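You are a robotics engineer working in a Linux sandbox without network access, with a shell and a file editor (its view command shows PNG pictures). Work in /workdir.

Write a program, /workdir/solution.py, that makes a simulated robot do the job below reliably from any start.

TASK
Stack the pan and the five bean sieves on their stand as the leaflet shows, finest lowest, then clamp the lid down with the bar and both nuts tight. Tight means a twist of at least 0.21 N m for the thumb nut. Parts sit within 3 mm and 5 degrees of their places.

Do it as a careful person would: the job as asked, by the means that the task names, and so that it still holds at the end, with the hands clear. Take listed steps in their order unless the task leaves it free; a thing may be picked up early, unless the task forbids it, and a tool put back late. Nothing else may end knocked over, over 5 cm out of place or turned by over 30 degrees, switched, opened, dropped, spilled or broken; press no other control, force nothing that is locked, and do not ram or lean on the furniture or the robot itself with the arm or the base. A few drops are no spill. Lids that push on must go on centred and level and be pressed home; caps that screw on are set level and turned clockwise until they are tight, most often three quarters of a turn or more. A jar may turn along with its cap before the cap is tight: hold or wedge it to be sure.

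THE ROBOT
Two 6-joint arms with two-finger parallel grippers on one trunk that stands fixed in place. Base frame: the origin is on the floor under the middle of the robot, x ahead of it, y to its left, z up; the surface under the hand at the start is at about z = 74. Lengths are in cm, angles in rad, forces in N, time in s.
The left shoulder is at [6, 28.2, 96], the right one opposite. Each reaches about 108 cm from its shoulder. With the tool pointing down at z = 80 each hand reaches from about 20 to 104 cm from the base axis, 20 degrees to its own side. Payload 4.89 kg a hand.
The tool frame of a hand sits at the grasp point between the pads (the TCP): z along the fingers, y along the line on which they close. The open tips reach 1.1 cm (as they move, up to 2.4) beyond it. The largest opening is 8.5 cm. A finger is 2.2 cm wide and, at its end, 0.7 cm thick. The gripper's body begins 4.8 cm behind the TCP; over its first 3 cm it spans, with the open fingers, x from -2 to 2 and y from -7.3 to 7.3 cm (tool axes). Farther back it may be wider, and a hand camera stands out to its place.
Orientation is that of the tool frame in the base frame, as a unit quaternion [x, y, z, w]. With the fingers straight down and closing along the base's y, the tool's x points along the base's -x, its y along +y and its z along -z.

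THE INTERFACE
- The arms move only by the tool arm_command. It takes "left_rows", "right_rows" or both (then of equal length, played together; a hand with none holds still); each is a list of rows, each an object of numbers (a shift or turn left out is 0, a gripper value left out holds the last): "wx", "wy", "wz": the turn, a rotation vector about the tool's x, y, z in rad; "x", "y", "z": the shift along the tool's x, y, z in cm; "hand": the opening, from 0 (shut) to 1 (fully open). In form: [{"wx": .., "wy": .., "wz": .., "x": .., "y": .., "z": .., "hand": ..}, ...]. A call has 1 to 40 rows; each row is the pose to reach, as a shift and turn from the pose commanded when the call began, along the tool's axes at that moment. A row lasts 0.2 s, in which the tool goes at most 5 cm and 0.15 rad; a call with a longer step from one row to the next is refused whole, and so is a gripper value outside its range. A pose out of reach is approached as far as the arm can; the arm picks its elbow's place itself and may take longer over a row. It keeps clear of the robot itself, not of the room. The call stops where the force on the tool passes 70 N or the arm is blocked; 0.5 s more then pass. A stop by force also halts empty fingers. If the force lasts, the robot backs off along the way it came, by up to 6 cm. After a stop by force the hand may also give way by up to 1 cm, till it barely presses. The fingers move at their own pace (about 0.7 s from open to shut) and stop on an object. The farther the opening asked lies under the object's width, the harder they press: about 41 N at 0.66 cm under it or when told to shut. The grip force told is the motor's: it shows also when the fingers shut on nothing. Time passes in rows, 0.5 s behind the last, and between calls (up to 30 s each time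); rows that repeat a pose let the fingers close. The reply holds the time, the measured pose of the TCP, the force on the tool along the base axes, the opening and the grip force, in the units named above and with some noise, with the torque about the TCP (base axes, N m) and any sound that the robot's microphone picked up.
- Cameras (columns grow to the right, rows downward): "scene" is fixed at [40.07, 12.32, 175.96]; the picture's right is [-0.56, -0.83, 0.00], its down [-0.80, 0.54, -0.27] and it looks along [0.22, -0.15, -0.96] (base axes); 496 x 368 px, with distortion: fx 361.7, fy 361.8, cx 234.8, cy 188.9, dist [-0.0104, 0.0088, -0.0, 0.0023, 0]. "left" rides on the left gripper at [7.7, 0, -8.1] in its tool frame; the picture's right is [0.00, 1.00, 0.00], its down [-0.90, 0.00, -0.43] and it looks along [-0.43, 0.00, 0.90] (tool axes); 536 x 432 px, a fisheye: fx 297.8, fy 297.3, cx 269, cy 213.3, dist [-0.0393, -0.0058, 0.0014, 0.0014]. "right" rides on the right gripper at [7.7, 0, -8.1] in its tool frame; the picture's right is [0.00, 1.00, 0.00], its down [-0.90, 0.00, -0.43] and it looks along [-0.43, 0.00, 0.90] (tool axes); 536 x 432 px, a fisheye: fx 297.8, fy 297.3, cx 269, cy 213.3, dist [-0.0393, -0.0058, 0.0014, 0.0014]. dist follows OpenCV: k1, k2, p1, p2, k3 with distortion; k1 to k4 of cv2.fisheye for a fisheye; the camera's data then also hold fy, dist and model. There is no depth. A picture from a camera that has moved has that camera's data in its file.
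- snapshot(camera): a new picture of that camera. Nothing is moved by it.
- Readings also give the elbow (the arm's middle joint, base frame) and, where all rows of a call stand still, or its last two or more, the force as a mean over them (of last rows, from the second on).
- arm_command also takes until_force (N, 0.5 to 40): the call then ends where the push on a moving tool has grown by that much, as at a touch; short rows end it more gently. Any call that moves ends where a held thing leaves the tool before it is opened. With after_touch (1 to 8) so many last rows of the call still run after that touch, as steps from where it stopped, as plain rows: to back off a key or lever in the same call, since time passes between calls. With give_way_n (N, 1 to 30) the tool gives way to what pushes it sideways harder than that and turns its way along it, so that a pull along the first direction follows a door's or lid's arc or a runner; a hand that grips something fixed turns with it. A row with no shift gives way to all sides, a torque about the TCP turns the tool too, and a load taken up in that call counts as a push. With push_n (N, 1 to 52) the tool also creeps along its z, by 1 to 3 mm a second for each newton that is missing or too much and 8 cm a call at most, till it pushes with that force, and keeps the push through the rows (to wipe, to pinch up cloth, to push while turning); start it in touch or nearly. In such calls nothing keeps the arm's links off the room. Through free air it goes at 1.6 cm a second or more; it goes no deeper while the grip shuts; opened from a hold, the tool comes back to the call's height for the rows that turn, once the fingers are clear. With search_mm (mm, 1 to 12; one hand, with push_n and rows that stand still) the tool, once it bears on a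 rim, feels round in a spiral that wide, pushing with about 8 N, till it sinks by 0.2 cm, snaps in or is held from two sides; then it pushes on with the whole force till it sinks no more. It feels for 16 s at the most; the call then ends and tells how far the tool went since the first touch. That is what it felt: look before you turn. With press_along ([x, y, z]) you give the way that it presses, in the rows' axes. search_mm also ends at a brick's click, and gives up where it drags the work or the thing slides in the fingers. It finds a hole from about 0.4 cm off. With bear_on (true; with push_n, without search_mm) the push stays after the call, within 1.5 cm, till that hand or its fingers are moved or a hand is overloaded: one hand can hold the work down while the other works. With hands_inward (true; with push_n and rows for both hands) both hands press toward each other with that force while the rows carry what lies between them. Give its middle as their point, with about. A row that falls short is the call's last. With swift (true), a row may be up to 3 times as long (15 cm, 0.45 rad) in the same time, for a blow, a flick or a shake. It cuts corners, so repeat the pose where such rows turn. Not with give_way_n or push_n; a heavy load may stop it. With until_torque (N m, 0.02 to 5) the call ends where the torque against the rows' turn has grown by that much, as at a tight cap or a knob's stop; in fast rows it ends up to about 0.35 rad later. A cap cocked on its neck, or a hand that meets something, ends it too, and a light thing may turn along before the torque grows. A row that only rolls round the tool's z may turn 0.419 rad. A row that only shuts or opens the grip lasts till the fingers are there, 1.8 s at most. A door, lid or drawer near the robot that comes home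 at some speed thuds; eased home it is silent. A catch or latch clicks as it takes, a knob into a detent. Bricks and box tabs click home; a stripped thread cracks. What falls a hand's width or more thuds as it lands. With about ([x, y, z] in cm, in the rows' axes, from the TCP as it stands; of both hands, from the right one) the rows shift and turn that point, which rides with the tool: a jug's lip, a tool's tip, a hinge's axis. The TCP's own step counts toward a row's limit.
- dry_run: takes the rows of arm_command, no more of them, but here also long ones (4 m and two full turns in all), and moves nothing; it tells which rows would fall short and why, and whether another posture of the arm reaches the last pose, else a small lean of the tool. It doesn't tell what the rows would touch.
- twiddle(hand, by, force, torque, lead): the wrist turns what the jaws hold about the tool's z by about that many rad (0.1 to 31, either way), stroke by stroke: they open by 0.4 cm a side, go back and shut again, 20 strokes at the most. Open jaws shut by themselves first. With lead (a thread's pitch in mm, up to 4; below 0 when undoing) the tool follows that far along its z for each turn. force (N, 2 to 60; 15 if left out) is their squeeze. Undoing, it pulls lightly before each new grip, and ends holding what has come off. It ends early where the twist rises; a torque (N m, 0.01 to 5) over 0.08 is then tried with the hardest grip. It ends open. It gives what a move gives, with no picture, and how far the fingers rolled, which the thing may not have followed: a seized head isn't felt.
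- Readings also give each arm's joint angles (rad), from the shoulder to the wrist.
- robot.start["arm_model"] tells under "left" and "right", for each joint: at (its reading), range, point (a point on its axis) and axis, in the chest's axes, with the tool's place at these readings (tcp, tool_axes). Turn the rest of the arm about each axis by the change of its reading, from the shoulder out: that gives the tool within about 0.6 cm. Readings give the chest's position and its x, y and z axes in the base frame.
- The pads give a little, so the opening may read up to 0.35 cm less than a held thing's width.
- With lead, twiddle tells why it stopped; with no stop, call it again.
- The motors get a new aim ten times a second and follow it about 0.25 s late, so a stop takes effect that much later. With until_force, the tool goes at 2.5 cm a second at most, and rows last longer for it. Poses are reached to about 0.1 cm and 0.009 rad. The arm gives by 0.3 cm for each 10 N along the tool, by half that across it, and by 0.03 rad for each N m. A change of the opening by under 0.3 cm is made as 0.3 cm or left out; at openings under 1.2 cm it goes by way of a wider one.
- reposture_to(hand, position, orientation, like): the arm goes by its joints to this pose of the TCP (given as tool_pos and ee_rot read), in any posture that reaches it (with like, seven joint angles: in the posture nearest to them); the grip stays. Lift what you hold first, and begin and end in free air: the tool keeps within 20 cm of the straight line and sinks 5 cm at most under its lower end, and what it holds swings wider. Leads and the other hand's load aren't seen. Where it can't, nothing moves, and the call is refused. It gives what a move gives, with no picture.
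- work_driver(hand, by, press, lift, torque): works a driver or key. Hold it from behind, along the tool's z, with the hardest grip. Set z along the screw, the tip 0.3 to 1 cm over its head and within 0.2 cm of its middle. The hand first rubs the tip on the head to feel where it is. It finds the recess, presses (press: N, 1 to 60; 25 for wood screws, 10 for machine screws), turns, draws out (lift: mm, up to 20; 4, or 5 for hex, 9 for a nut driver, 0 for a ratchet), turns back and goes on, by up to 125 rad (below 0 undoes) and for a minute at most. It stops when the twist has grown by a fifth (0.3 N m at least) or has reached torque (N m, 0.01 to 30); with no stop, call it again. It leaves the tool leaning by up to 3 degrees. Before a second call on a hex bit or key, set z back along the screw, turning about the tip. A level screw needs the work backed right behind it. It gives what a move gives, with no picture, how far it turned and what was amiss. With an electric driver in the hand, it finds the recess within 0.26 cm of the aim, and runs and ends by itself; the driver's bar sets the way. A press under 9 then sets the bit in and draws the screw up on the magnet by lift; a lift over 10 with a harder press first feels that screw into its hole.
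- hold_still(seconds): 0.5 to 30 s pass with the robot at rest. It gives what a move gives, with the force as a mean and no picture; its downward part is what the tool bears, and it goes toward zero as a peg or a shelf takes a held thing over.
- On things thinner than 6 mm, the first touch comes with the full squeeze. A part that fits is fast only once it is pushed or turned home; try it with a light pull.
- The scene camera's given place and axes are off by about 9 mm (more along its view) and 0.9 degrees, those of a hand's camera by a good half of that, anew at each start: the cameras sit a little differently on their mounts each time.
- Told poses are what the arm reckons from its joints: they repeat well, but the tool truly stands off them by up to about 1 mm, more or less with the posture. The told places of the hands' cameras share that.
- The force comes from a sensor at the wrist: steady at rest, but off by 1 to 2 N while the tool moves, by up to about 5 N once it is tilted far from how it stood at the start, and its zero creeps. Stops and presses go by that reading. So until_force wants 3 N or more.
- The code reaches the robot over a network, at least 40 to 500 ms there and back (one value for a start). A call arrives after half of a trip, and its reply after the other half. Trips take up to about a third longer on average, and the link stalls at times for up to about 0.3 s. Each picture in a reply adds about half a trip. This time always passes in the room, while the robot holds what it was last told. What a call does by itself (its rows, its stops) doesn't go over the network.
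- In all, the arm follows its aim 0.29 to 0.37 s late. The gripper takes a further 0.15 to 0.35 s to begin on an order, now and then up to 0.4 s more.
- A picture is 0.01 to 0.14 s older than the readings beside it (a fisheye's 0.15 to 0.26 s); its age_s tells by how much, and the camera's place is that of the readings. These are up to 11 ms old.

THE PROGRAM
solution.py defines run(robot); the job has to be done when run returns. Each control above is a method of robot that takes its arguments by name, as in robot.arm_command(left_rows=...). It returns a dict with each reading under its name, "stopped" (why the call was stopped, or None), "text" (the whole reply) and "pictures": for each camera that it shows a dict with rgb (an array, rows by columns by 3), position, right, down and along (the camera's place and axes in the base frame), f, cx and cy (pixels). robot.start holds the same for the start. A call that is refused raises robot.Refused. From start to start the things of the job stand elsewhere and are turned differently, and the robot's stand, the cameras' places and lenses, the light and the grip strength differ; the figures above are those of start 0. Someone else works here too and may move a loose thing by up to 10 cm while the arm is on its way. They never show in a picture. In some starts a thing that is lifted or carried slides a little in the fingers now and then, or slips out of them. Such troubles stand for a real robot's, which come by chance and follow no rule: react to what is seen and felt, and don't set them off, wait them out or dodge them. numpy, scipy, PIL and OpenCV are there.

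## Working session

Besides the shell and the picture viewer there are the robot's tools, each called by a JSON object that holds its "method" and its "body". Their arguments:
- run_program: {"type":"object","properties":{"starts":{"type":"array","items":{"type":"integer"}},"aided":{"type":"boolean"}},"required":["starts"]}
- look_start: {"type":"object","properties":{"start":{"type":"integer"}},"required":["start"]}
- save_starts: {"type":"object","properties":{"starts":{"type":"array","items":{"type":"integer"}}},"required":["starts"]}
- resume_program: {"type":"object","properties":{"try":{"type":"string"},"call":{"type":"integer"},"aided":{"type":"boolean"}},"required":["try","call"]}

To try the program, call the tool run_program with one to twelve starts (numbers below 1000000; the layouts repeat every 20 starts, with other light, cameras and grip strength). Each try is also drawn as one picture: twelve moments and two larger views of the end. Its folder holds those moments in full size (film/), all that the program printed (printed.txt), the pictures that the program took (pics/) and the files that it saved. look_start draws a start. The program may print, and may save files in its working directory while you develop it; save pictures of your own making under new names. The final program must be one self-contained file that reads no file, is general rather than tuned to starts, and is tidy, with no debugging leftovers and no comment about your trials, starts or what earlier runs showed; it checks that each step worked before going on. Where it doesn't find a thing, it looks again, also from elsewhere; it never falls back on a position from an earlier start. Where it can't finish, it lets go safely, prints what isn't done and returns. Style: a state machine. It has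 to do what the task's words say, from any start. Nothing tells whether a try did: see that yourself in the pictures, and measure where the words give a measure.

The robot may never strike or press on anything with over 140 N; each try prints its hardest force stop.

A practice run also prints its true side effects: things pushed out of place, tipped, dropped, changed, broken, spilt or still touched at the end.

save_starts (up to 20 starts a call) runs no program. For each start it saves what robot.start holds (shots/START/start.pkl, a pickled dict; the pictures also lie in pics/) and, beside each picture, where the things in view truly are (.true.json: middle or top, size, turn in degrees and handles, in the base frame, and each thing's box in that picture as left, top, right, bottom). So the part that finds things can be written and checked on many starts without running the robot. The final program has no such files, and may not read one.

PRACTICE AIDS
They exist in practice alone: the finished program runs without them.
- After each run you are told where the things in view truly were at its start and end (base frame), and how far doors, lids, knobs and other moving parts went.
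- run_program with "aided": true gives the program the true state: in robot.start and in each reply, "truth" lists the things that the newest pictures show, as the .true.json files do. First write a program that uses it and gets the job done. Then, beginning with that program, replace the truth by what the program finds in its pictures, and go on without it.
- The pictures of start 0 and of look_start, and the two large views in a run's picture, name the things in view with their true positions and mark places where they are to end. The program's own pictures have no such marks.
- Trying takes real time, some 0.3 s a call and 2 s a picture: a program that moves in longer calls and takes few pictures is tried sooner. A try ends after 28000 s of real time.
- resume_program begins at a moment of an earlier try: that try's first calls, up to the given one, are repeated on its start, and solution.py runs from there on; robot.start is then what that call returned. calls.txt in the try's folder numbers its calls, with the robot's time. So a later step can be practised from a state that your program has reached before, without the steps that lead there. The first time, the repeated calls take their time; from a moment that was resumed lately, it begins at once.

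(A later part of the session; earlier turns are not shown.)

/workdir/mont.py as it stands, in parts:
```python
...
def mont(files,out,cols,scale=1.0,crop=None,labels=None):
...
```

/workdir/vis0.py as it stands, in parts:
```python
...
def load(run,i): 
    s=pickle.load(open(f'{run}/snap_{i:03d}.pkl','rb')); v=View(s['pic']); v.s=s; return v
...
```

```bash
cd /workdir && ls && cat lib0.py && cat vis0.py && cat cal0.py && cat mont.py
```

```text
cal0.npy
cal0.py
lib0.py
mont.py
pics
runs
shots
solution.py
start0
v
vis0.py
import numpy as np, cv2, pickle, time
from scipy.spatial.transform import Rotation as Rot

def down(yaw):
    """tool z down; tool x (camera side) points along heading yaw"""
    x=np.array([np.cos(yaw),np.sin(yaw),0.]); z=np.array([0,0,-1.])
    return np.column_stack([x,np.cross(z,x),z])
CAMP=np.array([7.7,0,-8.1])
CAMR=np.column_stack([[0,1,0],[-0.9028,0,-0.43],[-0.43,0,0.9028]])
def cam_look(pos,target,up):
    a=np.array(target,float)-pos; a/=np.linalg.norm(a)
    d=-np.array(up,float); d-=a*(d@a); d/=np.linalg.norm(d)
    Rc=np.column_stack([np.cross(d,a),d,a])
    R=Rot.from_matrix(Rc@CAMR.T).as_matrix()
    return np.array(pos)-R@CAMP,R
class B:
    def __init__(s,robot):
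        s.r=robot; s.last=robot.start; s.n=0; s.log=[]
    def pose(s,h):
        return np.array(s.last[h+'_tool_pos'],float),Rot.from_quat(s.last[h+'_ee_rot']).as_matrix()
    def call(s,name,**k):
        t=time.time()
        r=getattr(s.r,name)(**k)
        if 'left_tool_pos' in r or 'right_tool_pos' in r: s.last={**s.last,**r}
        return r
    def move(s,h,p,R=None,hand=None,v=4.0,w=0.13,settle=2,**k):
        p0,R0=s.pose(h)
        if R is None: R=R0
        d=R0.T@(np.array(p,float)-p0); rv=Rot.from_matrix(R0.T@R).as_rotvec()
        n=int(max(2,np.ceil(1.5*max(np.linalg.norm(d)/v,np.linalg.norm(rv)/w))))
        if n>36:
            s.move(h,(p0+p)/2,R0@Rot.from_rotvec(rv/2).as_matrix(),hand,v,w,0,**k)
            return s.move(h,p,R,hand,v,w,settle,**k)
        rows=[]
        u=np.arange(1,n+1)/n
        for f in list(u*u*(3-2*u))+[1]*settle:
            r=dict(zip(['x','y','z','wx','wy','wz'],map(float,np.r_[d*f,rv*f])))
            if hand is not None: r['hand']=hand
            rows.append(r)
        r=s.call('arm_command',**{h+'_rows':rows},**k)
        p1,R1=s.pose(h)
        print('move',h,np.round(p,2),'->',p1,'rot err %.3f'%np.linalg.norm(Rot.from_matrix(R1.T@R).as_rotvec()),r['stopped'],'F',r.get(h+'_wrist_force'),'w',r.get(h+'_width'),list(r['pictures']),'t',r.get('clock'))
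        return r
    def grip(s,h,w,n=5):
        r=s.call('arm_command',**{h+'_rows':[dict(hand=w/8.5)]*n})
        print('grip',h,w,'->',r[h+'_width'],r[h+'_gripper_force'],r[h+'_wrist_force'],r[h+'_tool_pos']); return r
    def truth(s,name,near=None):
        c=[t for t in s.last['truth'] if name in t['name']] if isinstance(s.last['truth'],list) else [t for t in s.last['truth']['things'] if name in t['name']]
        if near is not None: c.sort(key=lambda t:np.linalg.norm(np.array(t['centre'][:2])-near[:2]))
        return c[0] if c else None
    def snap(s,c,tag='',wait=0.8):
        if wait: s.call('hold_still',seconds=wait)
        r=s.call('snapshot',camera=c)
        pic=r['pictures'][c]; s.last['truth']=r.get('truth')
        s.log.append(dict(tag=tag,cam=c,pic=pic,read={k:v for k,v in s.last.items() if k not in('pictures','text','arm_model')},truth=r.get('truth')))
        pickle.dump(s.log[-1],open('snap_%03d.pkl'%s.n,'wb'))
        cv2.imwrite('snap_%03d.png'%s.n,pic['rgb'][...,::-1])
        print('snap',s.n,tag); s.n+=1
        return r
import numpy as np, cv2, pickle, glob
from scipy.spatial.transform import Rotation as Rot
from scipy.ndimage import map_coordinates
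from scipy.optimize import least_squares
class View:
    def __init__(s,pic):
        s.rgb=pic['rgb']; s.img=pic['rgb'].astype(np.float32)
        s.p0=np.array(pic['position'],float)
        s.R0=Rot.from_matrix(np.column_stack([pic['right'],pic['down'],pic['along']])).as_matrix()
        s.f=np.array([pic['f'],pic['fy']]); s.c=np.array([pic['cx'],pic['cy']]); s.k=np.array(pic['dist'])
        s.set(np.zeros(6))
    def set(s,d):
        s.p=s.p0+s.R0@d[:3]; s.R=s.R0@Rot.from_rotvec(d[3:6]).as_matrix()
    def proj(s,P):
        q=(P-s.p)@s.R
        r=np.hypot(q[...,0],q[...,1])+1e-9; t=np.arctan2(r,q[...,2]); t2=t*t; k=s.k
        td=t*(1+t2*(k[0]+t2*(k[1]+t2*(k[2]+t2*k[3]))))
        return q[...,:2]*(td/r)[...,None]*s.f+s.c
    def ray(s,uv):
        m=(np.array(uv,float)-s.c)/s.f; td=np.linalg.norm(m,axis=-1)+1e-9; t=td.copy(); k=s.k
        for _ in range(8):
            t2=t*t; t=td/(1+t2*(k[0]+t2*(k[1]+t2*(k[2]+t2*k[3]))))
        return np.concatenate([m*(np.sin(t)/td)[...,None],np.cos(t)[...,None]],-1)@s.R.T
    def hit(s,uv,z):
        d=s.ray(uv); return s.p+d*((z-s.p[2])/d[...,2])[...,None]
    def edges(s,P,T,w,pol=0):
        uv=s.proj(P); t=s.proj(P+0.01*T)-uv; t/=np.linalg.norm(t,axis=1)[:,None]; n=np.c_[t[:,1],-t[:,0]]
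        o=np.arange(-w-1,w+1.01,0.5)
        g=uv[:,None]+n[:,None]*o[None,:,None]
        pr=sum(cv2.remap(s.img,(g[...,0]+a*t[:,:1]).astype('f'),(g[...,1]+a*t[:,1:]).astype('f'),cv2.INTER_CUBIC) for a in(-1,0,1))/3
        d=pr[:,2:]-pr[:,:-2]; m=np.linalg.norm(d,axis=2); oo=o[1:-1]
        i=np.argmax(m[:,1:-1],1)+1; j=np.arange(len(P)); a,b,c=m[j,i-1],m[j,i],m[j,i+1]
        ok=(b>=a)&(b>=c)&(b>8)&(uv[:,0]>4)&(uv[:,0]<531)&(uv[:,1]>4)&(uv[:,1]<275)|((b>=a)&(b>=c)&(b>8)&(abs(uv[:,0]-268)<95)&(uv[:,1]<380)&(uv[:,1]>4))
        off=oo[i]+0.25*(a-c)/np.minimum(a-2*b+c,-1e-6)
        return uv+n*off[:,None],n,ok
def load(run,i): 
    s=pickle.load(open(f'{run}/snap_{i:03d}.pkl','rb')); v=View(s['pic']); v.s=s; return v
def circ(c,r,n=90):
    a=np.arange(n)*2*np.pi/n; e=np.c_[np.cos(a),np.sin(a),0*a]
    return np.array(c)+r*e,np.c_[-e[:,1],e[:,0],0*a],e
def draw(v,curves,sc=3,crop=None):
    im=cv2.resize(v.rgb[...,::-1].copy(),None,fx=sc,fy=sc,interpolation=cv2.INTER_CUBIC)
    for P in curves:
        for u in v.proj(np.array(P,float)):
            cv2.circle(im,tuple(np.round(((u+.5)*sc-.5)*16).astype(int)),12,(255,0,255),-1,cv2.LINE_AA,4)
    if crop: im=im[crop[1]*sc:crop[3]*sc,crop[0]*sc:crop[2]*sc]
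    return im
def rect(v,c,z,half,res,yaw=0):
    nx,ny=int(2*half[0]/res)+1,int(2*half[1]/res)+1
    a,b=np.meshgrid((np.arange(nx)-nx//2)*res,-(np.arange(ny)-ny//2)*res)
    P=np.stack([c[0]+a*np.cos(yaw)-b*np.sin(yaw),c[1]+a*np.sin(yaw)+b*np.cos(yaw),z+0*a],-1)
    u=v.proj(P).astype('f'); im=cv2.remap(v.rgb[...,::-1].copy(),u[...,0],u[...,1],cv2.INTER_CUBIC)
    im=(255*(im/255.)**0.6).astype('uint8')
    for i in range(-int(half[0]),int(half[0])+1):
        for j in range(-int(half[1]),int(half[1])+1):
            cv2.circle(im,(int(round(nx//2+i/res)),int(round(ny//2+j/res))),1 if (i%5 or j%5) else 3,(255,0,255),-1)
    return im
from vis0 import *
np.set_printoptions(suppress=True,linewidth=200)
run='runs/004_start0'
V={i:load(run,i) for i in list(range(0,13))+[24]}
S={'green':[67.2,-45.9]}
names=list(S)
x=np.r_[0.18,-0.15,0.45,0.015,-0.007,0.002,5.35,5.05,77.6,0,np.array([S[n] for n in names]).ravel()]
def model(x,k,inner):
    return circ([x[10+2*k],x[11+2*k],x[8]],x[7] if inner else x[6])
for v in V.values():
    g=cv2.GaussianBlur(v.img,(0,0),0.8); v.sat=((g.max(2)-g.min(2))/(g.max(2)+10)*400)[...,None].repeat(3,2); v.col=v.img
for w in [10,6,4,2.5,2,1.5,1.5]:
    obs=[]
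    for i,v in V.items():
        v.set(x[:6]); v.img=v.sat if w>3 else v.col
        for k in range(1):
            for inner in ((0,1) if w<3 else (0,)):
                P,T,e=model(x,k,inner)
                f=((v.p-P)*e).sum(1)
                q,n,ok=v.edges(P,T,w)
                ok&=(f>1) if inner else (f<-2)
                if ok.sum()>5: obs.append((i,k,inner,ok,q[ok],n[ok]))
    def res(x):
        for v in V.values(): v.set(x[:6])
        return np.concatenate([((V[i].proj(model(x,k,inner)[0][ok])-q)*n).sum(1) for i,k,inner,ok,q,n in obs]+[x[9:10]*100,(x[6:9]-[5.35,5.05,77.6])*(300 if w>3 else 0)])
    n0=sum(len(o[4]) for o in obs)
    def rob(x):
        r=res(x); s=max(.4,w/5); r[:n0]=np.sign(r[:n0])*s*np.sqrt(np.log1p((r[:n0]/s)**2)); return r
    r=least_squares(rob,x); x=r.x
    print(w,len(r.fun),np.median(abs(r.fun)),np.round(x,4))
np.save('cal0.npy',x[:6])
for i,k,inner,ok,q,n in obs:
    e=((V[i].proj(model(x,k,inner)[0][ok])-q)*n).sum(1); print(i,inner,len(e),np.round([np.median(e),np.median(abs(e))],2),end='; ')
from mont import *
ims=[draw(V[i],[model(x,k,inner)[0] for k in range(1) for inner in (0,1)],3,crop=(130,110,410,360)) for i in (5,8,0,12)]
mont(ims,'v/a.png',2)
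mont([run+'/snap_%03d.png'%i for i in (17,27,38)],'v/b.png',2,scale=4,crop=(190,130,410,270))
import sys,cv2,numpy as np
def mont(files,out,cols,scale=1.0,crop=None,labels=None):
    ims=[]
    for i,f in enumerate(files):
        im=cv2.imread(f) if isinstance(f,str) else f
        if crop: im=im[crop[1]:crop[3],crop[0]:crop[2]]
        im=cv2.resize(im,None,fx=scale,fy=scale,interpolation=cv2.INTER_CUBIC if scale>1 else cv2.INTER_AREA)
        if labels: cv2.putText(im,str(labels[i]),(4,16),0,0.5,(0,0,255),2)
        ims.append(im)
    h=max(i.shape[0] for i in ims); w=max(i.shape[1] for i in ims)
    rows=(len(ims)+cols-1)//cols
    M=np.zeros((rows*h,cols*w,3),np.uint8)
    for k,im in enumerate(ims):
        M[k//cols*h:k//cols*h+im.shape[0],k%cols*w:k%cols*w+im.shape[1]]=im
    cv2.imwrite(out,M)
```

```bash
cd /workdir && cat solution.py | tail -120; ls runs; ls runs/005_start0 | head -30; ls shots/0 shots/0/pics; python3 -c "
import json
d=json.load(open('shots/0/pics/000_scene.true.json'))
print(json.dumps(d)[:5000])"
```

```text
import numpy as np, cv2, pickle, time
from scipy.spatial.transform import Rotation as Rot

def down(yaw):
    """tool z down; tool x (camera side) points along heading yaw"""
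    x=np.array([np.cos(yaw),np.sin(yaw),0.]); z=np.array([0,0,-1.])
    return np.column_stack([x,np.cross(z,x),z])
CAMP=np.array([7.7,0,-8.1])
CAMR=np.column_stack([[0,1,0],[-0.9028,0,-0.43],[-0.43,0,0.9028]])
def cam_look(pos,target,up):
    a=np.array(target,float)-pos; a/=np.linalg.norm(a)
    d=-np.array(up,float); d-=a*(d@a); d/=np.linalg.norm(d)
    Rc=np.column_stack([np.cross(d,a),d,a])
    R=Rot.from_matrix(Rc@CAMR.T).as_matrix()
    return np.array(pos)-R@CAMP,R
class B:
    def __init__(s,robot):
        s.r=robot; s.last=robot.start; s.n=0; s.log=[]
    def pose(s,h):
        return np.array(s.last[h+'_tool_pos'],float),Rot.from_quat(s.last[h+'_ee_rot']).as_matrix()
    def call(s,name,**k):
        t=time.time()
        r=getattr(s.r,name)(**k)
        if 'left_tool_pos' in r or 'right_tool_pos' in r: s.last={**s.last,**r}
        return r
    def move(s,h,p,R=None,hand=None,v=4.0,w=0.13,settle=2,**k):
        p0,R0=s.pose(h)
        if R is None: R=R0
        d=R0.T@(np.array(p,float)-p0); rv=Rot.from_matrix(R0.T@R).as_rotvec()
        n=int(max(2,np.ceil(1.5*max(np.linalg.norm(d)/v,np.linalg.norm(rv)/w))))
        if n>36:
            s.move(h,(p0+p)/2,R0@Rot.from_rotvec(rv/2).as_matrix(),hand,v,w,0,**k)
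            return s.move(h,p,R,hand,v,w,settle,**k)
        rows=[]
        u=np.arange(1,n+1)/n
        for f in list(u*u*(3-2*u))+[1]*settle:
            r=dict(zip(['x','y','z','wx','wy','wz'],map(float,np.r_[d*f,rv*f])))
            if hand is not None: r['hand']=hand
            rows.append(r)
        r=s.call('arm_command',**{h+'_rows':rows},**k)
        p1,R1=s.pose(h)
        print('move',h,np.round(p,2),'->',p1,'rot err %.3f'%np.linalg.norm(Rot.from_matrix(R1.T@R).as_rotvec()),r['stopped'],'F',r.get(h+'_wrist_force'),'w',r.get(h+'_width'),list(r['pictures']),'t',r.get('clock'))
        return r
    def grip(s,h,w,n=5):
        r=s.call('arm_command',**{h+'_rows':[dict(hand=w/8.5)]*n})
        print('grip',h,w,'->',r[h+'_width'],r[h+'_gripper_force'],r[h+'_wrist_force'],r[h+'_tool_pos']); return r
    def truth(s,name,near=None):
        c=[t for t in s.last['truth'] if name in t['name']] if isinstance(s.last['truth'],list) else [t for t in s.last['truth']['things'] if name in t['name']]
        if near is not None: c.sort(key=lambda t:np.linalg.norm(np.array(t['centre'][:2])-near[:2]))
        return c[0] if c else None
    def snap(s,c,tag='',wait=0.8):
        if wait: s.call('hold_still',seconds=wait)
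        r=s.call('snapshot',camera=c)
        pic=r['pictures'][c]; s.last['truth']=r.get('truth')
        s.log.append(dict(tag=tag,cam=c,pic=pic,read={k:v for k,v in s.last.items() if k not in('pictures','text','arm_model')},truth=r.get('truth')))
        pickle.dump(s.log[-1],open('snap_%03d.pkl'%s.n,'wb'))
        cv2.imwrite('snap_%03d.png'%s.n,pic['rgb'][...,::-1])
        print('snap',s.n,tag); s.n+=1
        return r
def run(robot):
    b=B(robot); pi=np.pi; h='right'
    yaw=np.radians(86); uu=np.array([np.cos(yaw),np.sin(yaw),0]); s=np.array([69,-9,0.])
    def st(tag,r):
        print(tag,r['clock'],r['right_tool_pos'],'F',r.get('right_mean force',r['right_wrist_force']),'T',r['right_torque'],'w',r['right_width'],r['right_gripper_force'],'q',r['right_joint angles'][6],r['stopped'])
    def roll(a,hand=None,step=0.4,dz=0,pre=0,**k):
        n=int(np.ceil(abs(a)/step)); rows=[dict(wz=a*i/n,z=dz*i/n) for i in range(1,n+1)]
        if hand is not None:
            rows=[dict() for _ in range(pre)]+rows
            for r in rows: r['hand']=hand/8.5
        r=b.call('arm_command',right_rows=rows,**k); st('roll %.2f'%a,r); return r
    def tr(t):
        b.snap(h,'x',0.5); print([(x['centre'],x['yaw'],x['tilt'],x['foot_top_z']) for x in (b.truth('nut',t),b.truth('bar'),b.truth('stand'))])
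    st('start',b.call('hold_still',seconds=0.5))
    def rundown(t,n):
        b.move(h,t+[0,0,100.5],down(pi))
        q=b.last['right_joint angles'][6]
        roll(-2.8-q)
        r=b.move(h,t+[0,0,97.5],v=0.3,until_force=5); st('down',r)
        for i in range(n):
            q=b.last['right_joint angles'][6]
            r=roll(2.8-q,hand=2.6,pre=0 if i==0 else 3,dz=0.11,until_torque=0.08)
            if i in(0,):
                r=b.call('arm_command',right_rows=[dict(z=-.1),dict(z=-.2),dict(z=-.2),dict(z=-.2)]); st('pull',r)
                r=b.call('arm_command',right_rows=[dict(z=.1),dict(z=.2),dict(z=.2),dict(z=.2)]); st('back',r)
            if i in (0,2,n-1) or r['stopped']: tr(t)
            if r['stopped']: break
            q=b.last['right_joint angles'][6]
            roll(-2.8-q,hand=4,pre=4)
    t=s-7.6*uu
    rundown(t,5)
    b.move(h,t+[0,0,104]); roll(2.8)
    g=np.r_[53.2,0.8,76.8]; t2=s+7.6*uu
    b.move(h,g+[0,0,28],down(pi),hand=5/8.5); b.move(h,g+[0,0,8]); b.move(h,g,v=2); b.grip(h,0); b.move(h,g+[0,0,28]); b.move(h,t2+[0,0,104],down(pi))
    rundown(t2,8)
    for i in range(8):
        r=roll(0.08,hand=0,pre=3 if i==0 else 0); 
        if abs(r['right_torque'][2])>0.3: break
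    tr(t2)
    b.grip(h,4); b.move(h,t2+[0,0,103]); q=b.last['right_joint angles'][6]; roll(-q); b.move(h,t+[0,0,103]); roll(-2.8); b.move(h,t+[0,0,98.1]); b.grip(h,0); tr(t)
    r=roll(5.5,step=0.2,dz=0.1,until_torque=0.08); tr(t)
    for i in range(8):
        r=roll(0.08,hand=0,pre=3 if i==0 else 0); 
        if abs(r['right_torque'][2])>0.3: break
    tr(t)
    r=b.call('twiddle',hand=h,by=1,force=40,torque=0.3,lead=1.25); print(r['text']); tr(t)
    b.move(h,t+[0,0,104]); tr(t2)
002_start12
003_start0
004_start0
005_start0
006_start0
calls.txt
film
film.png
pics
printed.txt
snap_000.pkl
snap_000.png
snap_001.pkl
snap_001.png
snap_002.pkl
snap_002.png
snap_003.pkl
snap_003.png
snap_004.pkl
snap_004.png
snap_005.pkl
snap_005.png
snap_006.pkl
snap_006.png
snap_007.pkl
snap_007.png
snap_008.pkl
snap_008.png
snap_009.pkl
snap_009.png
snap_010.pkl
snap_010.png
snap_011.pkl
snap_011.png
snap_012.pkl
shots/0:
pics
start.pkl

shots/0/pics:
000_left.json
000_left.png
000_left.true.json
000_right.json
000_right.png
000_right.true.json
000_scene.json
000_scene.png
000_scene.true.json
{"time_s": 0.0, "things": [{"name": "sieve stand", "centre": [69.0, -9.0, 85.1], "size": [19.6, 13.2, 22.3], "yaw": -94.0, "tilt": 0, "foot_top_z": [74.0, 96.3], "box": [203, 112, 282, 193]}, {"name": "silver catch pan", "centre": [68.4, -28.6, 75.8], "size": [10.7, 10.7, 3.6], "yaw": -66.0, "tilt": 0, "foot_top_z": [74.0, 77.6], "box": [280, 105, 317, 142]}, {"name": "blue sieve", "centre": [71.1, 17.8, 75.8], "size": [10.7, 10.7, 3.6], "yaw": -76.0, "tilt": 0, "foot_top_z": [74.0, 77.6], "box": [140, 181, 180, 221]}, {"name": "green sieve", "centre": [67.2, -45.9, 75.8], "size": [10.7, 10.7, 3.6], "yaw": 7.0, "tilt": 0, "foot_top_z": [74.0, 77.6], "box": [328, 80, 366, 116]}, {"name": "yellow sieve",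 "centre": [85.7, 20.8, 75.8], "size": [10.7, 10.7, 3.6], "yaw": 83.0, "tilt": 0, "foot_top_z": [74.0, 77.6], "box": [106, 148, 145, 186]}, {"name": "orange sieve", "centre": [83.5, 1.5, 75.8], "size": [10.7, 10.7, 3.6], "yaw": -90.0, "tilt": 0, "foot_top_z": [74.0, 77.6], "box": [167, 119, 204, 156]}, {"name": "red sieve", "centre": [55.0, 14.6, 75.8], "size": [10.7, 10.7, 3.6], "yaw": 119.0, "tilt": 0, "foot_top_z": [74.0, 77.6], "box": [180, 223, 220, 262]}, {"name": "sieve lid", "centre": [83.5, -14.5, 75.7], "size": [10.7, 10.7, 3.5], "yaw": 90.0, "tilt": 0, "foot_top_z": [74.0, 77.5], "box": [214, 96, 248, 128]}, {"name": "black clamp bar", "centre": [57.6, -13.5, 74.6], "size": [18.4, 3.4, 1.2], "yaw": -89.0, "tilt": 0, "foot_top_z": [74.0, 75.2], "box": [248, 159, 307, 204]}, {"name": "thumb nut", "centre": [53.2, 0.8, 74.8], "size": [3.0, 3.0, 1.6], "yaw": -151.0, "tilt": 0, "foot_top_z": [74.0, 75.6], "box": [240, 215, 250, 226]}, {"name": "thumb nut", "centre": [41.5, -21.6, 74.8], "size": [3.0, 3.0, 1.6], "yaw": 88.0, "tilt": 0, "foot_top_z": [74.0, 75.6], "box": [329, 206, 340, 217]}, {"name": "cork stopper", "centre": [65.5, 30.0, 75.1], "size": [3.3, 3.3, 2.3], "yaw": 90.0, "tilt": 0, "foot_top_z": [74.0, 76.3], "box": [127, 236, 140, 248]}, {"name": "cork stopper", "centre": [65.5, 36.8, 75.1], "size": [3.3, 3.3, 2.3], "yaw": 90.0, "tilt": 0, "foot_top_z": [74.0, 76.3]}, {"name": "cork stopper", "centre": [72.3, 30.0, 75.1], "size": [3.3, 3.3, 2.3], "yaw": 90.0, "tilt": 0, "foot_top_z": [74.0, 76.3], "box": [114, 216, 128, 228]}, {"name": "cork stopper", "centre": [72.3, 36.8, 75.1], "size": [3.3, 3.3, 2.3], "yaw": 90.0, "tilt": 0, "foot_top_z": [74.0, 76.3]}, {"name": "cork stopper", "centre": [79.1, 30.0, 75.1], "size": [3.3, 3.3, 2.3], "yaw": 90.0, "tilt":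 0, "foot_top_z": [74.0, 76.3], "box": [103, 196, 116, 208]}]}
```

View /workdir/start0/pics/000_scene.png

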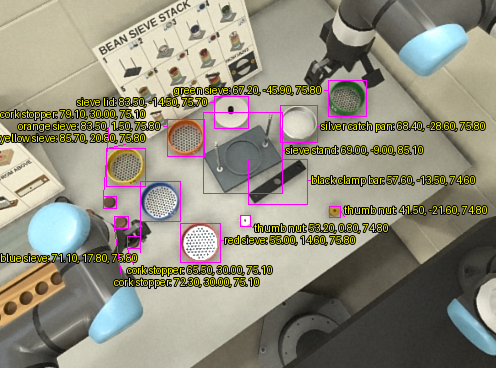

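```bash
cd /workdir && python3 -c "
from mont import *
mont(['shots/%d/pics/000_scene.png'%i for i in range(12)],'v/a.png',4,scale=0.9,labels=list(range(12)))
mont(['shots/%d/pics/000_%s.png'%(i,c) for i in range(6) for c in ('left','right')],'v/b.png',4,scale=0.85,labels=[i//2 for i in range(12)])
"; python3 -c "
import pickle
s=pickle.load(open('/workdir/shots/0/start.pkl','rb'))
print(s.keys()); 
import pprint; pprint.pprint(s['arm_model']); print(s['text'][:3000])
for k,v in s['pictures'].items(): print(k,{a:b for a,b in v.items() if a!='rgb'})"
```

```text
dict_keys(['stopped', 'text', 'clock', 'left_tool_pos', 'left_ee_rot', 'left_wrist_force', 'left_torque', 'left_width', 'left_gripper_force', 'left_joint angles', 'left_elbow', 'right_tool_pos', 'right_ee_rot', 'right_wrist_force', 'right_torque', 'right_width', 'right_gripper_force', 'right_joint angles', 'right_elbow', 'chest position', 'chest axes', 'pictures', 'arm_model'])
{'left': {'at': [0.00349, 0.15795, 0.0, 1.78216, 1.94063, 1.57062, 0.00367],
          'axis': [[0.0, 0.0, -1.0],
                   [0.0035, 1.0, 0.0],
                   [0.0, 0.0, 0.0],
                   [0.0035, 1.0, 0.0],
                   [-0.0035, -1.0, 0.0],
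                   [1.0, -0.0035, 0.0006],
                   [-0.0006, 0.0002, 1.0]],
          'point': [[6.0, 42.0, 0.0],
                    [5.95, 28.2, 0.0],
                    [5.95, 28.2, 0.0],
                    [12.68, 41.28, 41.97],
                    [49.24, 41.15, 27.82],
                    [49.19, 28.45, 27.82],
                    [59.2, 28.41, 17.83]],
          'range': [[-2.96706, 2.96706],
                    [-1.65806, 1.95477],
                    [0.0, 0.0],
                    [0.03491, 2.86234],
                    [-1.15192, 4.76475],
                    [-2.96706, 2.96706],
                    [-3.05433, 3.05433]],
          'slides': [False, False, False, False, False, False, False],
          'tcp': [59.21, 28.41, 3.63],
          'tool_axes': [[-1.0, -0.0003, -0.0006],
                        [-0.0003, 1.0, -0.0002],
                        [0.0006, -0.0002, -1.0]]},
 'right': {'at': [0.00663, 0.22811, 0.0, 1.49261, 1.72369, 1.57254, 0.00681],
           'axis': [[0.0, 0.0, 1.0],
                    [-0.0066, 1.0, 0.0],
                    [0.0, 0.0, 0.0],
                    [-0.0066, 1.0, 0.0],
                    [0.0066, -1.0, 0.0],
                    [-1.0, -0.0066, -0.0028],
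                    [0.0029, -0.0017, -1.0]],
           'point': [[6.0, -42.0, 0.0],
                     [5.91, -28.2, 0.0],
                     [5.91, -28.2, 0.0],
                     [15.61, -41.24, 41.4],
                     [54.37, -40.98, 35.54],
                     [54.28, -28.28, 35.54],
                     [64.31, -28.23, 25.57]],
           'range': [[-2.96706, 2.96706],
                     [-1.65806, 1.95477],
                     [0.0, 0.0],
                     [0.03491, 2.86234],
                     [-1.15192, 4.76475],
                     [-2.96706, 2.96706],
                     [-3.05433, 3.05433]],
           'slides': [False, False, False, False, False, False, False],
           'tcp': [64.35, -28.26, 11.36],
           'tool_axes': [[-1.0, 0.0001, -0.0029],
                         [0.0001, 1.0, -0.0017],
                         [0.0029, -0.0017, -1.0]]}}
clock: 0.0
left_tool_pos: [59.2, 28.4, 99.64]
left_ee_rot: [0.0, 1.0, 0.0, 0.0]
left_wrist_force: [0.0, 0.0, 0.0]
left_torque: [0.0, 0.0, 0.0]
left_width: 8.51
left_gripper_force: 0.0
left_joint angles: [0.003, 0.157, 0.0, 1.782, 1.941, 1.571, 0.003]
left_elbow: [12.7, 41.29, 138.0]
right_tool_pos: [64.34, -28.25, 107.37]
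right_ee_rot: [0.0, 1.0, -0.001, 0.002]
right_wrist_force: [0.0, 0.0, 0.0]
right_torque: [0.0, 0.0, 0.0]
right_width: 8.51
right_gripper_force: 0.1
right_joint angles: [0.007, 0.229, 0.0, 1.492, 1.724, 1.573, 0.007]
right_elbow: [15.59, -41.22, 137.43]
chest position: [-0.01, 0.0, 96.0]
chest axes: [[1.0, 0.0, 0.0], [0.0, 1.0, 0.0], [0.0, 0.0, 1.0]]
scene {'position': array([ 40.07,  12.32, 175.96]), 'right': array([-0.5598, -0.8286,  0.    ]), 'down': array([-0.7987,  0.5396, -0.2663]), 'along': array([ 0.2206, -0.1491, -0.9639]), 'f': 361.7, 'cx': 234.8, 'cy': 188.9, 'fy': 361.8, 'dist': array([-0.0104,  0.0088, -0.    ,  0.0023,  0.    ]), 'model': 'radial', 'age_s': 0.056}
right {'position': array([ 56.64, -28.3 , 115.52]), 'right': array([-4.0e-04,  1.0e+00, -1.7e-03]), 'down': array([0.9018, 0.0012, 0.4323]), 'along': array([ 0.4323, -0.0014, -0.9018]), 'f': 297.8, 'cx': 269.0, 'cy': 213.3, 'fy': 297.3, 'dist': array([-0.0393, -0.0058,  0.0014,  0.0014]), 'model': 'fisheye', 'age_s': 0.179}
left {'position': array([ 51.56,  28.52, 107.82]), 'right': array([-1.e-03,  1.e+00,  1.e-04]), 'down': array([9.028e-01, 8.000e-04, 4.299e-01]), 'along': array([ 4.299e-01,  6.000e-04, -9.028e-01]), 'f': 297.8, 'cx': 269.0, 'cy': 213.3, 'fy': 297.3, 'dist': array([-0.0393, -0.0058,  0.0014,  0.0014]), 'model': 'fisheye', 'age_s': 0.234}
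```

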